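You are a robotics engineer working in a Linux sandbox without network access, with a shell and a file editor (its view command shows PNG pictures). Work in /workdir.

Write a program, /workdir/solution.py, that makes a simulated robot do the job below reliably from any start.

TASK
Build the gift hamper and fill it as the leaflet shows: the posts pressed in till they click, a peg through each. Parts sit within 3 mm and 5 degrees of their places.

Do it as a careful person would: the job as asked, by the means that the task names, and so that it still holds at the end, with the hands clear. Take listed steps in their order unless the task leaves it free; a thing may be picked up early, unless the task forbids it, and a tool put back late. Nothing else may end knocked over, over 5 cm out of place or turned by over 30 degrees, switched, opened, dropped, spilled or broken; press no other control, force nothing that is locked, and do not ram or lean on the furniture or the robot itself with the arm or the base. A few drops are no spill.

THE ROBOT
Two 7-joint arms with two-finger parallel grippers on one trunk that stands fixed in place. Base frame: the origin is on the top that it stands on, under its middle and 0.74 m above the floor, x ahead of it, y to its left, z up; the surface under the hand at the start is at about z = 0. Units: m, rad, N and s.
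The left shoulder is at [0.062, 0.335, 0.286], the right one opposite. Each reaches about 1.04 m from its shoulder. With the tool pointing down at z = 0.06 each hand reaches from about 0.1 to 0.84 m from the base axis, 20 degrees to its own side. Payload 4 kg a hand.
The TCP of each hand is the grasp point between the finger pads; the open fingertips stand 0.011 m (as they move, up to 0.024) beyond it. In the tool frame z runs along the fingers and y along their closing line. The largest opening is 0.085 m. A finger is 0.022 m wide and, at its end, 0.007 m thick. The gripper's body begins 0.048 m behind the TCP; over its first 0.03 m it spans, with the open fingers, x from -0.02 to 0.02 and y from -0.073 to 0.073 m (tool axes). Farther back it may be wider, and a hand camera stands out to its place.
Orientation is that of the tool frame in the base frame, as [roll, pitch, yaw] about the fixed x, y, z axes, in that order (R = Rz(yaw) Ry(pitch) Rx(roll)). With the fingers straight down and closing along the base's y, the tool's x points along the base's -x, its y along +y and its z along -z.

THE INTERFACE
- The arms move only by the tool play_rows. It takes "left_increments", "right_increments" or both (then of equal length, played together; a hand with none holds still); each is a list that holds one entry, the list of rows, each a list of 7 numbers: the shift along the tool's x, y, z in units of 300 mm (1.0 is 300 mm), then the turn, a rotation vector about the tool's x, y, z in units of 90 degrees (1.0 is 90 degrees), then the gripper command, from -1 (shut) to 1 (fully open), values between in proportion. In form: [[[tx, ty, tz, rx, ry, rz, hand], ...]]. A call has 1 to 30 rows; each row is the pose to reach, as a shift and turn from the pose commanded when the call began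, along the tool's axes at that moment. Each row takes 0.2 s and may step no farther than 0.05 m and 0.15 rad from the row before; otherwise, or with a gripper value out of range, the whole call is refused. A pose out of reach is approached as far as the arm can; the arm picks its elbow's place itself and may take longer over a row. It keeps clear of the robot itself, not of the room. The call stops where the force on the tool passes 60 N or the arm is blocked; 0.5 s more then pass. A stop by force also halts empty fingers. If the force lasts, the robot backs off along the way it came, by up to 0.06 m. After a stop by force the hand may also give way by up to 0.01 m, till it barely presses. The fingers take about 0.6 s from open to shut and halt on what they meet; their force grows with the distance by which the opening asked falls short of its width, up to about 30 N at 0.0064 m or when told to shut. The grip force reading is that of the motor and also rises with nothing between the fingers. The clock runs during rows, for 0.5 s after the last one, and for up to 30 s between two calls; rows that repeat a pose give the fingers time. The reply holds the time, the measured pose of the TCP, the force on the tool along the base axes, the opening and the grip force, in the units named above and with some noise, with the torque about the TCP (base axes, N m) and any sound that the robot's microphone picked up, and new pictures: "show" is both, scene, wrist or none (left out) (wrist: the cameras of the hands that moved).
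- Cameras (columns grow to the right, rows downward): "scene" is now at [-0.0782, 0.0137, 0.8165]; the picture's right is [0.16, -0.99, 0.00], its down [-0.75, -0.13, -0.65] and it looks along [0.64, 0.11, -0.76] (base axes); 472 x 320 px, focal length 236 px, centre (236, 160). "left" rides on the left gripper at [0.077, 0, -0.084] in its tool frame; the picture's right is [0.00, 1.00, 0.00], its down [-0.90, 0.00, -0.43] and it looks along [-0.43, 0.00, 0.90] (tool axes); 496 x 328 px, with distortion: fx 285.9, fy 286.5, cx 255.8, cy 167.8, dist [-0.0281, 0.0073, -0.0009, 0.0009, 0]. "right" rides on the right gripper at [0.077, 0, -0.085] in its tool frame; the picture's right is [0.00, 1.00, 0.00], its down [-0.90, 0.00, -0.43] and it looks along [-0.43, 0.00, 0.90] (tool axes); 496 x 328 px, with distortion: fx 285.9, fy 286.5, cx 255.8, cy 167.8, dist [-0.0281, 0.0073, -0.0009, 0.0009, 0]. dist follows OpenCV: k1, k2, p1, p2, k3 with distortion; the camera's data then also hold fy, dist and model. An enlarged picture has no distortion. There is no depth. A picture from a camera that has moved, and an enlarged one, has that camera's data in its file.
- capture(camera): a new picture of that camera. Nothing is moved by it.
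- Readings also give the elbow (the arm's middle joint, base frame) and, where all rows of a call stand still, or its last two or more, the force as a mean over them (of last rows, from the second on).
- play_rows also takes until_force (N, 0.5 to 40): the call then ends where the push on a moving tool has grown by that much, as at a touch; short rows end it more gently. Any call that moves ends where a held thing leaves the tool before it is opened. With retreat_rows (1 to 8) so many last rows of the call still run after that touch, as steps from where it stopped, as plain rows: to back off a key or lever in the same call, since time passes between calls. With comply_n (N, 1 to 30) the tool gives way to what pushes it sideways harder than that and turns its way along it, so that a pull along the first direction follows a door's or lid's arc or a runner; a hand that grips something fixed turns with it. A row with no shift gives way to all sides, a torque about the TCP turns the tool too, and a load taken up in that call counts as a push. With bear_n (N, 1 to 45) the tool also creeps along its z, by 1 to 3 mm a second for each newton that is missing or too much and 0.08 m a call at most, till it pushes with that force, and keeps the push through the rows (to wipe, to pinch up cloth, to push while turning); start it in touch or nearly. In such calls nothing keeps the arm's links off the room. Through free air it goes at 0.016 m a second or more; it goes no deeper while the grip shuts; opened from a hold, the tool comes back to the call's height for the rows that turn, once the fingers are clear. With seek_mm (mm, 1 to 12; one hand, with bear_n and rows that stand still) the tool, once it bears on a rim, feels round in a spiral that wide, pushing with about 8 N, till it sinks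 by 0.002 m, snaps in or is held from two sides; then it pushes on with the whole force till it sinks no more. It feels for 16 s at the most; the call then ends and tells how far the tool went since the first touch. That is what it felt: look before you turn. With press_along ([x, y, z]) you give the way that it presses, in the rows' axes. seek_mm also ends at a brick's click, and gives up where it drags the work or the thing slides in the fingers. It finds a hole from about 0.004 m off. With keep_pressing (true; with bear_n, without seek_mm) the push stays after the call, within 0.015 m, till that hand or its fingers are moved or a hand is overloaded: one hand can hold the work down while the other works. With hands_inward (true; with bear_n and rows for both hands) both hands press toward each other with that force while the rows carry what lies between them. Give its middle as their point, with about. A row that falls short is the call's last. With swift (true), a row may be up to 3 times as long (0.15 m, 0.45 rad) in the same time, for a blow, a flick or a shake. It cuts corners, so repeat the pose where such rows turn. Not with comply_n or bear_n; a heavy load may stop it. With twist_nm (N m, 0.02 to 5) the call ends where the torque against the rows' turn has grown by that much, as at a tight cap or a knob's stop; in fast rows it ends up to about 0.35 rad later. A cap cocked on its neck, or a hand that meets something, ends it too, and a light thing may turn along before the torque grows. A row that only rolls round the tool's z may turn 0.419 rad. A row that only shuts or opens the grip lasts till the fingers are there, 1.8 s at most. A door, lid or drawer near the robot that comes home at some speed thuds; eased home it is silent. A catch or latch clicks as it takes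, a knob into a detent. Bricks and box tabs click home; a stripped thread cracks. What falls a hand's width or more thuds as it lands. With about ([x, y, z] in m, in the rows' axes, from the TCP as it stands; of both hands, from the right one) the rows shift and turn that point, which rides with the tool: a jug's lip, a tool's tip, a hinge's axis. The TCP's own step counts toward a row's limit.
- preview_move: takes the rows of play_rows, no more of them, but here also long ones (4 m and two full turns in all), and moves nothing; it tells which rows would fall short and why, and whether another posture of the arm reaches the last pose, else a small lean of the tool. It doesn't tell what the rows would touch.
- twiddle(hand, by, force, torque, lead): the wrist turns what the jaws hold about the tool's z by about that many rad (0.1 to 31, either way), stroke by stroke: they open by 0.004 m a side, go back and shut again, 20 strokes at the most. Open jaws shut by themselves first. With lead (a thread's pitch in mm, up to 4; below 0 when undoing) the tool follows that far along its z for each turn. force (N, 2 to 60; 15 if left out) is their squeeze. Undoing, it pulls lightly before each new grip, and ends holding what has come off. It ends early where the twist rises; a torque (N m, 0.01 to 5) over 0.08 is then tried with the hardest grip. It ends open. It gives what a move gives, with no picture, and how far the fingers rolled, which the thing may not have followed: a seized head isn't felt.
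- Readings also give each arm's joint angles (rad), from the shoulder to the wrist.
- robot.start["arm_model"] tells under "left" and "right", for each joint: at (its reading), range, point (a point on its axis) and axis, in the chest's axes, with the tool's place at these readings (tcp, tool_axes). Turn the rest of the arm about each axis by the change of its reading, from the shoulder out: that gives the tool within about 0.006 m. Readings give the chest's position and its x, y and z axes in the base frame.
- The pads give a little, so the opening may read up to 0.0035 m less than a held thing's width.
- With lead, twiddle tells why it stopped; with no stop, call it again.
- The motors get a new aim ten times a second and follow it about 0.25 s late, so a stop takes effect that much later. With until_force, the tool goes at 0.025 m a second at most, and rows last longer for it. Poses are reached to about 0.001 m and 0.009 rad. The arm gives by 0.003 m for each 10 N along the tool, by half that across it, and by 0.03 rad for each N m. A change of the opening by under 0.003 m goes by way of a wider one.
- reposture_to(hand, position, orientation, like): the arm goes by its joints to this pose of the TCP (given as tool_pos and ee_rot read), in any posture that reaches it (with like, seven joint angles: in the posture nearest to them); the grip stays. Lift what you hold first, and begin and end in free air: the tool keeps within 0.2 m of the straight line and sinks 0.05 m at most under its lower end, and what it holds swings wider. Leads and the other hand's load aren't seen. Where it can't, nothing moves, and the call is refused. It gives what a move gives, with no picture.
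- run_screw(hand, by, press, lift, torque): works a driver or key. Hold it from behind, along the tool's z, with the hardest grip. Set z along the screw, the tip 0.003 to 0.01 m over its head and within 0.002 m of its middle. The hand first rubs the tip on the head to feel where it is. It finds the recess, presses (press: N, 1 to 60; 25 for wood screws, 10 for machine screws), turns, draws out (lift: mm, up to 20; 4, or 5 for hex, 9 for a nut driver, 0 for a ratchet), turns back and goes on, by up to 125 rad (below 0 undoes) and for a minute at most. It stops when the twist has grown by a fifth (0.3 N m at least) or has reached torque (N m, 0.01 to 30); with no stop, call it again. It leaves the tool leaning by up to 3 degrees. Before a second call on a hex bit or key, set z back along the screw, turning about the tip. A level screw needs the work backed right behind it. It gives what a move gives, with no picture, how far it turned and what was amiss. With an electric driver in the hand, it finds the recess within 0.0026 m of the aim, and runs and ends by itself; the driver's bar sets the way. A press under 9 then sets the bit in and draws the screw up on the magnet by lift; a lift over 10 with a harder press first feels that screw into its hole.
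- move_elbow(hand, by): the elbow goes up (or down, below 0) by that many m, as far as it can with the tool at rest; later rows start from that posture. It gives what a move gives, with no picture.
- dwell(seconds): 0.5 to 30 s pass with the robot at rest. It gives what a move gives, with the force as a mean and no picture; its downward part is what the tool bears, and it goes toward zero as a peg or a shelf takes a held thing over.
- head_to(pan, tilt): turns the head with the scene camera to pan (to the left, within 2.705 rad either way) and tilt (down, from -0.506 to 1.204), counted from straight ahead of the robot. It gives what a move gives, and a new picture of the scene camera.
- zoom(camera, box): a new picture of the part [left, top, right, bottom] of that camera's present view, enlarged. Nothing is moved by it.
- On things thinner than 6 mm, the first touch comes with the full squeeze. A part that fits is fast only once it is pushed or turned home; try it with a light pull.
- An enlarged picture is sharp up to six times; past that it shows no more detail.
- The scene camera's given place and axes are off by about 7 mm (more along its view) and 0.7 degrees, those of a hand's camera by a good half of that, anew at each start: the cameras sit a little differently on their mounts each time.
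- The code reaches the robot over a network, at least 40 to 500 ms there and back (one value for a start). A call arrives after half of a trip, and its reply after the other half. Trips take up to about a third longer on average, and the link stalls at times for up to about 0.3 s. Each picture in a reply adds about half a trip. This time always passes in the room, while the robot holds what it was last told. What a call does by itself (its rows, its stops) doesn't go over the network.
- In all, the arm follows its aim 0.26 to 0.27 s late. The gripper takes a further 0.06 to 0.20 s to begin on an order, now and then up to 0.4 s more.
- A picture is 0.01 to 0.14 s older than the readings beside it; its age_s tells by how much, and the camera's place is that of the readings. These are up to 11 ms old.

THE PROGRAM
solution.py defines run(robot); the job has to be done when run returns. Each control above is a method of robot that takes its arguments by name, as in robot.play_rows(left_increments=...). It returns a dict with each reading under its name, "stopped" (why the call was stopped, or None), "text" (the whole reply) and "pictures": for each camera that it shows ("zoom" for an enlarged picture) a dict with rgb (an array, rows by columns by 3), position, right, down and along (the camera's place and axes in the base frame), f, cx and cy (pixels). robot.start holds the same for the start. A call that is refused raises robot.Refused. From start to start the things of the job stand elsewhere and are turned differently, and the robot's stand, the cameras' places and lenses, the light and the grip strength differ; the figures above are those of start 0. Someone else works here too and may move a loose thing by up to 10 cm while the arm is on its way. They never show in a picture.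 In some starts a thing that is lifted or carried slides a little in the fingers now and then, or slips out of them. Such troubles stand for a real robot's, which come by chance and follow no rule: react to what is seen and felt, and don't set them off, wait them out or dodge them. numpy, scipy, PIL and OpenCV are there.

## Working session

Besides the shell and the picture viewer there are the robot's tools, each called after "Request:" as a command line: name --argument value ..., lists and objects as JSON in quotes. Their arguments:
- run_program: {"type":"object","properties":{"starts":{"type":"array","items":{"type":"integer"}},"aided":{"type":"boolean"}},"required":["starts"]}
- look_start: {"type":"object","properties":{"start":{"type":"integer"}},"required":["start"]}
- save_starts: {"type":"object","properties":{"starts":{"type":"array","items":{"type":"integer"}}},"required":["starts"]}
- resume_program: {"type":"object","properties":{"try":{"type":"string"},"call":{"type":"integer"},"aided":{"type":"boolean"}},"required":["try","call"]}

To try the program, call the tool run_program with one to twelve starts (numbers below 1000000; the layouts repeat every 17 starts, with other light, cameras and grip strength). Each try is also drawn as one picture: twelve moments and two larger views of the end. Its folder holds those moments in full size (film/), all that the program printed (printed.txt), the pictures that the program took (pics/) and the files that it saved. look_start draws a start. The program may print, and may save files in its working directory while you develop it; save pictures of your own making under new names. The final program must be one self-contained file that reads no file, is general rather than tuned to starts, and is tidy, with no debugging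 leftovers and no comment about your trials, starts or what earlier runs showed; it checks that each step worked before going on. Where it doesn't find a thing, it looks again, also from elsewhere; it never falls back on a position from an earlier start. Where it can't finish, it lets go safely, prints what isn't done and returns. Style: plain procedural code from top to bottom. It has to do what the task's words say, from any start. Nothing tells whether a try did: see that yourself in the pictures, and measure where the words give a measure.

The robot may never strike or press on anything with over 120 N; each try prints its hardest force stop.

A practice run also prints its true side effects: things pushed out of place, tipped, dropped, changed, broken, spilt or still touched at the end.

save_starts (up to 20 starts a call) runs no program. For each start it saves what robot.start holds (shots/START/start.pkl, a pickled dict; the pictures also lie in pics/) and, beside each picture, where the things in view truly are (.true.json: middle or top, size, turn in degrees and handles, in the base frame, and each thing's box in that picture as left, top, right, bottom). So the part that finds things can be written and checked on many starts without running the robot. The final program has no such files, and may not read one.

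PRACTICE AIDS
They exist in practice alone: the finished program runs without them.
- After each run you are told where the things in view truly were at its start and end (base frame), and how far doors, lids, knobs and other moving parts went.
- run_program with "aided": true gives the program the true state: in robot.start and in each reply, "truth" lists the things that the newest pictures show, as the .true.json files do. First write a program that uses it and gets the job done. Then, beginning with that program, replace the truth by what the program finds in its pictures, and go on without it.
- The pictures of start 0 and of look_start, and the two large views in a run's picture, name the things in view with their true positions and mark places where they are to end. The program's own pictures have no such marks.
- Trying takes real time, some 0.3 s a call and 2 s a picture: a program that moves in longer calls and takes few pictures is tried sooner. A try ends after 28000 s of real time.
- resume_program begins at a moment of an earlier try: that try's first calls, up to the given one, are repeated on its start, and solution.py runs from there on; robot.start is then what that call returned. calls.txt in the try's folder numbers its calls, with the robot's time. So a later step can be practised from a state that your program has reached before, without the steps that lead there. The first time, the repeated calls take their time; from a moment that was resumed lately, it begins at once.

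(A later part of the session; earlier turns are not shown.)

Request:
run_program --starts '[0,1,2,4,7,8,9,11,13,14]' --aided true

```text
start 0: the program ran to its end; ended at 68 s after 31 calls; force stops 0; side effects: none; picture: runs/010_start0/film.png
truly, at the start (base frame, m): hamper plinth middle [0.512, 0.126, 0.008], turned 100.0 degrees; deep hamper tray middle [0.491, 0.374, 0.03], turned 106.0 degrees; shallow hamper tray middle [0.484, -0.096, 0.021], turned 86.0 degrees; long notched divider middle [0.654, 0.087, 0.02], turned 95.0 degrees; short notched divider middle [0.68, 0.089, 0.02], turned 95.0 degrees; plain divider middle [0.732, 0.094, 0.018], turned 95.0 degrees; plain divider middle [0.706, 0.092, 0.018], turned 95.0 degrees; small dark honey jar middle [0.663, 0.355, 0.021], turned 152.0 degrees; small dark honey jar middle [0.78, 0.431, 0.021], turned 68.0 degrees; small pale honey jar middle [0.675, 0.224, 0.021], turned -88.0 degrees; small pale honey jar middle [0.76, 0.31, 0.021], turned -124.0 degrees; red tea bar middle [0.706, 0.559, 0.012], turned -177.0 degrees; green tea bar middle [0.432, 0.561, 0.012], turned -17.0 degrees; blue tea bar middle [0.642, 0.46, 0.012], turned 3.0 degrees; hamper lid middle [0.549, -0.313, 0.014], turned -167.0 degrees; bamboo peg middle [0.699, -0.253, 0.005], turned -108.0 degrees
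truly, at the end (base frame, m): hamper plinth middle [0.512, 0.126, 0.008], turned 100.0 degrees; deep hamper tray middle [0.491, 0.374, 0.03], turned 106.0 degrees; shallow hamper tray middle [0.484, -0.096, 0.021], turned 86.0 degrees; long notched divider middle [0.654, 0.087, 0.02], turned 95.0 degrees; short notched divider middle [0.68, 0.089, 0.02], turned 95.0 degrees; plain divider middle [0.732, 0.094, 0.018], turned 95.0 degrees; plain divider middle [0.706, 0.092, 0.018], turned 95.0 degrees; small dark honey jar middle [0.663, 0.355, 0.021], turned 152.0 degrees; small dark honey jar middle [0.78, 0.431, 0.021], turned 68.0 degrees; small pale honey jar middle [0.675, 0.224, 0.021], turned -88.0 degrees; small pale honey jar middle [0.76, 0.31, 0.021], turned -124.0 degrees; red tea bar middle [0.706, 0.559, 0.012], turned -177.0 degrees; green tea bar middle [0.432, 0.561, 0.012], turned -17.0 degrees; blue tea bar middle [0.642, 0.46, 0.012], turned 3.0 degrees; hamper lid middle [0.549, -0.313, 0.014], turned -167.0 degrees; hamper handle rail middle [0.796, 0.048, 0.007], turned 94.0 degrees

start 1: the program ran to its end; ended at 54 s after 31 calls; force stops 0; side effects: none; picture: runs/010_start1/film.png
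truly, at the start (base frame, m): hamper plinth middle [0.516, 0.107, 0.008], turned 91.0 degrees; deep hamper tray middle [0.461, 0.346, 0.03], turned -21.0 degrees; shallow hamper tray middle [0.509, -0.113, 0.021], turned 85.0 degrees; long notched divider middle [0.656, 0.122, 0.02], turned 86.0 degrees; short notched divider middle [0.682, 0.12, 0.02], turned 86.0 degrees; plain divider middle [0.734, 0.116, 0.018], turned 86.0 degrees; plain divider middle [0.708, 0.118, 0.018], turned 86.0 degrees; small dark honey jar middle [0.751, 0.279, 0.021], turned 145.0 degrees; small dark honey jar middle [0.435, 0.589, 0.021], turned -38.0 degrees; small pale honey jar middle [0.623, 0.436, 0.021], turned -36.0 degrees; small pale honey jar middle [0.722, 0.382, 0.021], turned 61.0 degrees; red tea bar middle [0.733, 0.537, 0.012], turned 50.0 degrees; green tea bar middle [0.455, 0.473, 0.012], turned 92.0 degrees; blue tea bar middle [0.587, 0.622, 0.012], turned -50.0 degrees; hamper lid middle [0.513, -0.309, 0.014], turned -109.0 degrees; bamboo peg middle [0.729, -0.249, 0.005], turned 38.0 degrees
truly, at the end (base frame, m): hamper plinth middle [0.516, 0.107, 0.008], turned 91.0 degrees; deep hamper tray middle [0.461, 0.346, 0.03], turned -21.0 degrees; shallow hamper tray middle [0.509, -0.113, 0.021], turned 85.0 degrees; long notched divider middle [0.656, 0.122, 0.02], turned 86.0 degrees; short notched divider middle [0.682, 0.12, 0.02], turned 86.0 degrees; plain divider middle [0.734, 0.116, 0.018], turned 86.0 degrees; plain divider middle [0.708, 0.118, 0.018], turned 86.0 degrees; small dark honey jar middle [0.751, 0.279, 0.021], turned 145.0 degrees; small dark honey jar middle [0.435, 0.589, 0.021], turned -38.0 degrees; small pale honey jar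 middle [0.623, 0.436, 0.021], turned -36.0 degrees; small pale honey jar middle [0.722, 0.382, 0.021], turned 61.0 degrees; red tea bar middle [0.733, 0.537, 0.012], turned 50.0 degrees; green tea bar middle [0.455, 0.473, 0.012], turned 92.0 degrees; blue tea bar middle [0.587, 0.622, 0.012], turned -50.0 degrees; hamper lid middle [0.513, -0.309, 0.014], turned -109.0 degrees; hamper handle rail middle [0.781, -0.088, 0.007], turned 86.0 degrees

start 2: the program ran to its end; ended at 65 s after 31 calls; force stops 0; side effects: none; picture: runs/010_start2/film.png
truly, at the start (base frame, m): hamper plinth middle [0.566, 0.114, 0.008], turned 88.0 degrees; deep hamper tray middle [0.439, 0.335, 0.03], turned -84.0 degrees; shallow hamper tray middle [0.494, -0.097, 0.021], turned 85.0 degrees; long notched divider middle [0.686, 0.151, 0.02], turned 93.0 degrees; short notched divider middle [0.712, 0.152, 0.02], turned 93.0 degrees; plain divider middle [0.764, 0.155, 0.018], turned 93.0 degrees; plain divider middle [0.738, 0.153, 0.018], turned 93.0 degrees; small dark honey jar middle [0.69, 0.293, 0.021], turned -66.0 degrees; small dark honey jar middle [0.447, 0.072, 0.021], turned -175.0 degrees; small pale honey jar middle [0.778, 0.292, 0.021], turned 24.0 degrees; small pale honey jar middle [0.589, 0.389, 0.021], turned -179.0 degrees; red tea bar middle [0.754, 0.473, 0.012], turned -153.0 degrees; green tea bar middle [0.502, 0.506, 0.012], turned 85.0 degrees; blue tea bar middle [0.62, 0.491, 0.012], turned 162.0 degrees; hamper lid middle [0.588, -0.304, 0.014], turned -73.0 degrees; bamboo peg middle [0.715, -0.363, 0.005], turned 98.0 degrees
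truly, at the end (base frame, m): hamper plinth middle [0.566, 0.114, 0.008], turned 88.0 degrees; deep hamper tray middle [0.439, 0.335, 0.03], turned -84.0 degrees; shallow hamper tray middle [0.494, -0.097, 0.021], turned 85.0 degrees; long notched divider middle [0.686, 0.151, 0.02], turned 93.0 degrees; short notched divider middle [0.712, 0.152, 0.02], turned 93.0 degrees; plain divider middle [0.764, 0.155, 0.018], turned 93.0 degrees; plain divider middle [0.738, 0.153, 0.018], turned 93.0 degrees; small dark honey jar middle [0.69, 0.293, 0.021], turned -66.0 degrees; small dark honey jar middle [0.447, 0.072, 0.021], turned -175.0 degrees; small pale honey jar middle [0.778, 0.292, 0.021], turned 24.0 degrees; small pale honey jar middle [0.589, 0.389, 0.021], turned -179.0 degrees; red tea bar middle [0.754, 0.473, 0.012], turned -153.0 degrees; green tea bar middle [0.502, 0.506, 0.012], turned 85.0 degrees; blue tea bar middle [0.62, 0.491, 0.012], turned 162.0 degrees; hamper lid middle [0.588, -0.304, 0.014], turned -73.0 degrees; hamper handle rail middle [0.79, -0.06, 0.007], turned 87.0 degrees

start 4: the program ran to its end; ended at 59 s after 31 calls; force stops 0; side effects: none; picture: runs/010_start4/film.png
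truly, at the start (base frame, m): hamper plinth middle [0.525, 0.127, 0.008], turned -177.0 degrees; deep hamper tray middle [0.448, 0.321, 0.03], turned 172.0 degrees; shallow hamper tray middle [0.512, -0.074, 0.021], turned 72.0 degrees; long notched divider middle [0.702, 0.114, 0.02], turned 88.0 degrees; short notched divider middle [0.728, 0.113, 0.02], turned 88.0 degrees; plain divider middle [0.78, 0.111, 0.018], turned 88.0 degrees; plain divider middle [0.754, 0.112, 0.018], turned 88.0 degrees; small dark honey jar middle [0.76, 0.262, 0.021], turned -26.0 degrees; small dark honey jar middle [0.454, 0.448, 0.021], turned 76.0 degrees; small pale honey jar middle [0.597, 0.261, 0.021], turned -144.0 degrees; small pale honey jar middle [0.483, 0.517, 0.021], turned 177.0 degrees; red tea bar middle [0.72, 0.421, 0.012], turned -114.0 degrees; green tea bar middle [0.766, 0.523, 0.012], turned 62.0 degrees; blue tea bar middle [0.62, 0.587, 0.012], turned -93.0 degrees; hamper lid middle [0.56, -0.323, 0.014], turned -92.0 degrees; bamboo peg middle [0.741, -0.382, 0.005], turned 116.0 degrees
truly, at the end (base frame, m): hamper plinth middle [0.525, 0.127, 0.008], turned -177.0 degrees; deep hamper tray middle [0.448, 0.321, 0.03], turned 172.0 degrees; shallow hamper tray middle [0.512, -0.074, 0.021], turned 72.0 degrees; long notched divider middle [0.702, 0.114, 0.02], turned 88.0 degrees; short notched divider middle [0.728, 0.113, 0.02], turned 88.0 degrees; plain divider middle [0.78, 0.111, 0.018], turned 88.0 degrees; plain divider middle [0.754, 0.112, 0.018], turned 88.0 degrees; small dark honey jar middle [0.76, 0.262, 0.021], turned -26.0 degrees; small dark honey jar middle [0.454, 0.448, 0.021], turned 76.0 degrees; small pale honey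 jar middle [0.597, 0.261, 0.021], turned -144.0 degrees; small pale honey jar middle [0.483, 0.517, 0.021], turned 177.0 degrees; red tea bar middle [0.72, 0.421, 0.012], turned -114.0 degrees; green tea bar middle [0.766, 0.523, 0.012], turned 62.0 degrees; blue tea bar middle [0.62, 0.587, 0.012], turned -93.0 degrees; hamper lid middle [0.56, -0.323, 0.014], turned -92.0 degrees; hamper handle rail middle [0.769, -0.095, 0.007], turned 77.0 degrees

start 7: the program ran to its end; ended at 57 s after 31 calls; force stops 0; side effects: none; picture: runs/010_start7/film.png
truly, at the start (base frame, m): hamper plinth middle [0.513, 0.132, 0.008], turned 93.0 degrees; deep hamper tray middle [0.499, 0.353, 0.03], turned 178.0 degrees; shallow hamper tray middle [0.46, -0.118, 0.021], turned 90.0 degrees; long notched divider middle [0.64, 0.159, 0.02], turned 85.0 degrees; short notched divider middle [0.666, 0.157, 0.02], turned 85.0 degrees; plain divider middle [0.718, 0.152, 0.018], turned 85.0 degrees; plain divider middle [0.692, 0.154, 0.018], turned 85.0 degrees; small dark honey jar middle [0.649, 0.409, 0.021], turned -5.0 degrees; small dark honey jar middle [0.798, 0.272, 0.021], turned 130.0 degrees; small pale honey jar middle [0.646, 0.287, 0.021], turned -41.0 degrees; small pale honey jar middle [0.749, 0.392, 0.021], turned 170.0 degrees; red tea bar middle [0.729, 0.522, 0.012], turned 76.0 degrees; green tea bar middle [0.52, 0.492, 0.012], turned -153.0 degrees; blue tea bar middle [0.619, 0.512, 0.012], turned -178.0 degrees; hamper lid middle [0.528, -0.309, 0.014], turned 104.0 degrees; bamboo peg middle [0.701, -0.35, 0.005], turned -51.0 degrees
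truly, at the end (base frame, m): hamper plinth middle [0.513, 0.132, 0.008], turned 93.0 degrees; deep hamper tray middle [0.499, 0.353, 0.03], turned 178.0 degrees; shallow hamper tray middle [0.46, -0.118, 0.021], turned 90.0 degrees; long notched divider middle [0.64, 0.159, 0.02], turned 85.0 degrees; short notched divider middle [0.666, 0.157, 0.02], turned 85.0 degrees; plain divider middle [0.718, 0.152, 0.018], turned 85.0 degrees; plain divider middle [0.692, 0.154, 0.018], turned 85.0 degrees; small dark honey jar middle [0.649, 0.409, 0.021], turned -5.0 degrees; small dark honey jar middle [0.798, 0.272, 0.021], turned 130.0 degrees; small pale honey jar middle [0.646, 0.287, 0.021], turned -41.0 degrees; small pale honey jar middle [0.749, 0.392, 0.021], turned 170.0 degrees; red tea bar middle [0.729, 0.522, 0.012], turned 76.0 degrees; green tea bar middle [0.52, 0.492, 0.012], turned -153.0 degrees; blue tea bar middle [0.619, 0.512, 0.012], turned -178.0 degrees; hamper lid middle [0.528, -0.309, 0.014], turned 104.0 degrees; hamper handle rail middle [0.781, -0.136, 0.007], turned 98.0 degrees

start 8: the program ran to its end; ended at 61 s after 31 calls; force stops 0; side effects: none; picture: runs/010_start8/film.png
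truly, at the start (base frame, m): hamper plinth middle [0.532, 0.119, 0.008], turned 90.0 degrees; deep hamper tray middle [0.481, 0.375, 0.03], turned 101.0 degrees; shallow hamper tray middle [0.523, -0.12, 0.021], turned 94.0 degrees; long notched divider middle [0.691, 0.116, 0.02], turned 76.0 degrees; short notched divider middle [0.717, 0.11, 0.02], turned 76.0 degrees; plain divider middle [0.767, 0.097, 0.018], turned 76.0 degrees; plain divider middle [0.742, 0.103, 0.018], turned 76.0 degrees; small dark honey jar middle [0.761, 0.253, 0.021], turned -20.0 degrees; small dark honey jar middle [0.678, 0.262, 0.021], turned 49.0 degrees; small pale honey jar middle [0.67, 0.385, 0.021], turned 154.0 degrees; small pale honey jar middle [0.658, 0.487, 0.021], turned 165.0 degrees; red tea bar middle [0.622, 0.602, 0.012], turned 94.0 degrees; green tea bar middle [0.479, 0.565, 0.012], turned -140.0 degrees; blue tea bar middle [0.753, 0.408, 0.012], turned 12.0 degrees; hamper lid middle [0.553, -0.319, 0.014], turned 18.0 degrees; hamper handle rail middle [0.79, -0.14, 0.007], turned 87.0 degrees
truly, at the end (base frame, m): hamper plinth middle [0.532, 0.119, 0.008], turned 90.0 degrees; deep hamper tray middle [0.481, 0.375, 0.03], turned 101.0 degrees; shallow hamper tray middle [0.523, -0.12, 0.021], turned 94.0 degrees; long notched divider middle [0.691, 0.116, 0.02], turned 76.0 degrees; short notched divider middle [0.717, 0.11, 0.02], turned 76.0 degrees; plain divider middle [0.767, 0.097, 0.018], turned 76.0 degrees; plain divider middle [0.742, 0.103, 0.018], turned 76.0 degrees; small dark honey jar middle [0.761, 0.253, 0.021], turned -20.0 degrees; small dark honey jar middle [0.678, 0.262, 0.021], turned 49.0 degrees; small pale honey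 jar middle [0.67, 0.385, 0.021], turned 154.0 degrees; small pale honey jar middle [0.658, 0.487, 0.021], turned 165.0 degrees; red tea bar middle [0.622, 0.602, 0.012], turned 94.0 degrees; green tea bar middle [0.479, 0.565, 0.012], turned -140.0 degrees; blue tea bar middle [0.753, 0.408, 0.012], turned 12.0 degrees; hamper lid middle [0.553, -0.319, 0.014], turned 18.0 degrees; bamboo peg middle [0.706, -0.324, 0.005], turned 16.0 degrees

start 9: the program ran to its end; ended at 64 s after 31 calls; force stops 0; side effects: none; picture: runs/010_start9/film.png
truly, at the start (base frame, m): hamper plinth middle [0.551, 0.135, 0.008], turned 87.0 degrees; deep hamper tray middle [0.437, 0.437, 0.03], turned -17.0 degrees; shallow hamper tray middle [0.523, -0.083, 0.021], turned 98.0 degrees; long notched divider middle [0.706, 0.129, 0.02], turned 86.0 degrees; short notched divider middle [0.732, 0.127, 0.02], turned 86.0 degrees; plain divider middle [0.784, 0.123, 0.018], turned 86.0 degrees; plain divider middle [0.758, 0.125, 0.018], turned 86.0 degrees; small dark honey jar middle [0.47, 0.297, 0.021], turned 44.0 degrees; small dark honey jar middle [0.385, 0.171, 0.021], turned -125.0 degrees; small pale honey jar middle [0.744, 0.323, 0.021], turned -121.0 degrees; small pale honey jar middle [0.647, 0.34, 0.021], turned -105.0 degrees; red tea bar middle [0.691, 0.563, 0.012], turned 179.0 degrees; green tea bar middle [0.412, 0.617, 0.012], turned -20.0 degrees; blue tea bar middle [0.699, 0.437, 0.012], turned 90.0 degrees; hamper lid middle [0.556, -0.326, 0.014], turned -11.0 degrees; bamboo peg middle [0.781, -0.356, 0.005], turned 50.0 degrees
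truly, at the end (base frame, m): hamper plinth middle [0.551, 0.135, 0.008], turned 87.0 degrees; deep hamper tray middle [0.437, 0.437, 0.03], turned -17.0 degrees; shallow hamper tray middle [0.523, -0.083, 0.021], turned 98.0 degrees; long notched divider middle [0.706, 0.129, 0.02], turned 86.0 degrees; short notched divider middle [0.732, 0.127, 0.02], turned 86.0 degrees; plain divider middle [0.784, 0.123, 0.018], turned 86.0 degrees; plain divider middle [0.758, 0.125, 0.018], turned 86.0 degrees; small dark honey jar middle [0.47, 0.297, 0.021], turned 44.0 degrees; small dark honey jar middle [0.385, 0.171, 0.021], turned -125.0 degrees; small pale honey jar middle [0.744, 0.323, 0.021], turned -121.0 degrees; small pale honey jar middle [0.647, 0.34, 0.021], turned -105.0 degrees; red tea bar middle [0.691, 0.563, 0.012], turned 179.0 degrees; green tea bar middle [0.412, 0.617, 0.012], turned -20.0 degrees; blue tea bar middle [0.699, 0.437, 0.012], turned 90.0 degrees; hamper lid middle [0.556, -0.326, 0.014], turned -11.0 degrees; hamper handle rail middle [0.762, -0.08, 0.007], turned 94.0 degrees

start 11: the program ran to its end; ended at 55 s after 31 calls; force stops 0; side effects: none; picture: runs/010_start11/film.png
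truly, at the start (base frame, m): hamper plinth middle [0.573, 0.13, 0.008], turned 88.0 degrees; deep hamper tray middle [0.462, 0.352, 0.03], turned 88.0 degrees; shallow hamper tray middle [0.492, -0.085, 0.021], turned -178.0 degrees; long notched divider middle [0.693, 0.106, 0.02], turned 87.0 degrees; short notched divider middle [0.719, 0.105, 0.02], turned 87.0 degrees; plain divider middle [0.771, 0.103, 0.018], turned 87.0 degrees; plain divider middle [0.745, 0.104, 0.018], turned 87.0 degrees; small dark honey jar middle [0.662, 0.293, 0.021], turned 67.0 degrees; small dark honey jar middle [0.761, 0.355, 0.021], turned -49.0 degrees; small pale honey jar middle [0.789, 0.261, 0.021], turned -36.0 degrees; small pale honey jar middle [0.674, 0.617, 0.021], turned 42.0 degrees; red tea bar middle [0.692, 0.471, 0.012], turned 138.0 degrees; green tea bar middle [0.395, 0.518, 0.012], turned -170.0 degrees; blue tea bar middle [0.495, 0.563, 0.012], turned 0.0 degrees; hamper lid middle [0.606, -0.313, 0.014], turned 165.0 degrees; bamboo peg middle [0.766, -0.301, 0.005], turned -12.0 degrees
truly, at the end (base frame, m): hamper plinth middle [0.573, 0.13, 0.008], turned 88.0 degrees; deep hamper tray middle [0.462, 0.352, 0.03], turned 88.0 degrees; shallow hamper tray middle [0.492, -0.085, 0.021], turned -178.0 degrees; long notched divider middle [0.693, 0.106, 0.02], turned 87.0 degrees; short notched divider middle [0.719, 0.105, 0.02], turned 87.0 degrees; plain divider middle [0.771, 0.103, 0.018], turned 87.0 degrees; plain divider middle [0.745, 0.104, 0.018], turned 87.0 degrees; small dark honey jar middle [0.662, 0.293, 0.021], turned 67.0 degrees; small dark honey jar middle [0.761, 0.355, 0.021], turned -49.0 degrees; small pale honey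 jar middle [0.789, 0.261, 0.021], turned -36.0 degrees; small pale honey jar middle [0.674, 0.617, 0.021], turned 42.0 degrees; red tea bar middle [0.692, 0.471, 0.012], turned 138.0 degrees; green tea bar middle [0.395, 0.518, 0.012], turned -170.0 degrees; blue tea bar middle [0.495, 0.563, 0.012], turned 0.0 degrees; hamper lid middle [0.606, -0.313, 0.014], turned 165.0 degrees; hamper handle rail middle [0.787, -0.097, 0.007], turned 95.0 degrees

start 13: the program ran to its end; ended at 75 s after 31 calls; force stops 0; side effects: none; picture: runs/010_start13/film.png
truly, at the start (base frame, m): hamper plinth middle [0.538, 0.12, 0.008], turned 94.0 degrees; deep hamper tray middle [0.544, 0.328, 0.03], turned 92.0 degrees; shallow hamper tray middle [0.509, -0.167, 0.021], turned 82.0 degrees; long notched divider middle [0.681, 0.113, 0.02], turned 100.0 degrees; short notched divider middle [0.706, 0.118, 0.02], turned 100.0 degrees; plain divider middle [0.758, 0.127, 0.018], turned 100.0 degrees; plain divider middle [0.732, 0.122, 0.018], turned 100.0 degrees; small dark honey jar middle [0.666, 0.312, 0.021], turned 59.0 degrees; small dark honey jar middle [0.789, 0.542, 0.021], turned 59.0 degrees; small pale honey jar middle [0.771, 0.248, 0.021], turned 51.0 degrees; small pale honey jar middle [0.403, 0.522, 0.021], turned -110.0 degrees; red tea bar middle [0.695, 0.442, 0.012], turned 171.0 degrees; green tea bar middle [0.579, 0.459, 0.012], turned -104.0 degrees; blue tea bar middle [0.525, 0.591, 0.012], turned -41.0 degrees; hamper lid middle [0.548, -0.334, 0.014], turned 1.0 degrees; bamboo peg middle [0.791, -0.299, 0.005], turned 69.0 degrees
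truly, at the end (base frame, m): hamper plinth middle [0.538, 0.12, 0.008], turned 94.0 degrees; deep hamper tray middle [0.544, 0.328, 0.03], turned 92.0 degrees; shallow hamper tray middle [0.509, -0.167, 0.021], turned 82.0 degrees; long notched divider middle [0.681, 0.113, 0.02], turned 100.0 degrees; short notched divider middle [0.706, 0.118, 0.02], turned 100.0 degrees; plain divider middle [0.758, 0.127, 0.018], turned 100.0 degrees; plain divider middle [0.732, 0.122, 0.018], turned 100.0 degrees; small dark honey jar middle [0.666, 0.312, 0.021], turned 59.0 degrees; small dark honey jar middle [0.789, 0.542, 0.021], turned 59.0 degrees; small pale honey jar middle [0.771, 0.248, 0.021], turned 51.0 degrees; small pale honey jar middle [0.403, 0.522, 0.021], turned -110.0 degrees; red tea bar middle [0.695, 0.442, 0.012], turned 171.0 degrees; green tea bar middle [0.579, 0.459, 0.012], turned -104.0 degrees; blue tea bar middle [0.525, 0.591, 0.012], turned -41.0 degrees; hamper lid middle [0.548, -0.334, 0.014], turned 1.0 degrees; hamper handle rail middle [0.753, -0.103, 0.007], turned 89.0 degrees

start 14: the program ran to its end; ended at 58 s after 31 calls; force stops 0; side effects: none; picture: runs/010_start14/film.png
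truly, at the start (base frame, m): hamper plinth middle [0.511, 0.138, 0.008], turned 177.0 degrees; deep hamper tray middle [0.443, 0.33, 0.03], turned -178.0 degrees; shallow hamper tray middle [0.498, -0.07, 0.021], turned -101.0 degrees; long notched divider middle [0.655, 0.095, 0.02], turned 91.0 degrees; short notched divider middle [0.681, 0.096, 0.02], turned 91.0 degrees; plain divider middle [0.733, 0.096, 0.018], turned 91.0 degrees; plain divider middle [0.707, 0.096, 0.018], turned 91.0 degrees; small dark honey jar middle [0.605, 0.338, 0.021], turned 75.0 degrees; small dark honey jar middle [0.8, 0.276, 0.021], turned -6.0 degrees; small pale honey jar middle [0.709, 0.247, 0.021], turned 111.0 degrees; small pale honey jar middle [0.745, 0.557, 0.021], turned 133.0 degrees; red tea bar middle [0.714, 0.387, 0.012], turned -141.0 degrees; green tea bar middle [0.476, 0.565, 0.012], turned -10.0 degrees; blue tea bar middle [0.604, 0.507, 0.012], turned -4.0 degrees; hamper lid middle [0.543, -0.308, 0.014], turned 82.0 degrees; hamper handle rail middle [0.796, -0.094, 0.007], turned -96.0 degrees
truly, at the end (base frame, m): hamper plinth middle [0.511, 0.138, 0.008], turned 177.0 degrees; deep hamper tray middle [0.443, 0.33, 0.03], turned -178.0 degrees; shallow hamper tray middle [0.498, -0.07, 0.021], turned -101.0 degrees; long notched divider middle [0.655, 0.095, 0.02], turned 91.0 degrees; short notched divider middle [0.681, 0.096, 0.02], turned 91.0 degrees; plain divider middle [0.733, 0.096, 0.018], turned 91.0 degrees; plain divider middle [0.707, 0.096, 0.018], turned 91.0 degrees; small dark honey jar middle [0.605, 0.338, 0.021], turned 75.0 degrees; small dark honey jar middle [0.8, 0.276, 0.021], turned -6.0 degrees; small pale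 honey jar middle [0.709, 0.247, 0.021], turned 111.0 degrees; small pale honey jar middle [0.745, 0.557, 0.021], turned 133.0 degrees; red tea bar middle [0.714, 0.387, 0.012], turned -141.0 degrees; green tea bar middle [0.476, 0.565, 0.012], turned -10.0 degrees; blue tea bar middle [0.604, 0.507, 0.012], turned -4.0 degrees; hamper lid middle [0.543, -0.308, 0.014], turned 82.0 degrees; hamper handle rail middle [0.796, -0.094, 0.007], turned -96.0 degrees
```

```bash
cd /workdir
python3 - <<'E'
import pickle,numpy as np,cv2
rows=[]
for s in (1,4,9,13,14):
    L=pickle.load(open(f'runs/010_start{s}/log.pkl','rb'))['log']
    rows.append(np.hstack([L[i]['pic']['rgb'][::-1,::-1] for i in (3,1,2,0)][::-1]))
print(L[0]['keys'],L[5]['keys'],L[5]['pic'].keys())
cv2.imwrite('pics/a.png',np.vstack(rows)[...,::-1])
E
```

```text
['stopped', 'text', 'taken', 'truth', 'pictures'] ['stopped', 'text', '1.21 times; it has an f, cx and cy of its own', 'truth', 'pictures'] dict_keys(['position', 'right', 'down', 'along', 'f', 'cx', 'cy', 'age_s', 'rgb'])
```

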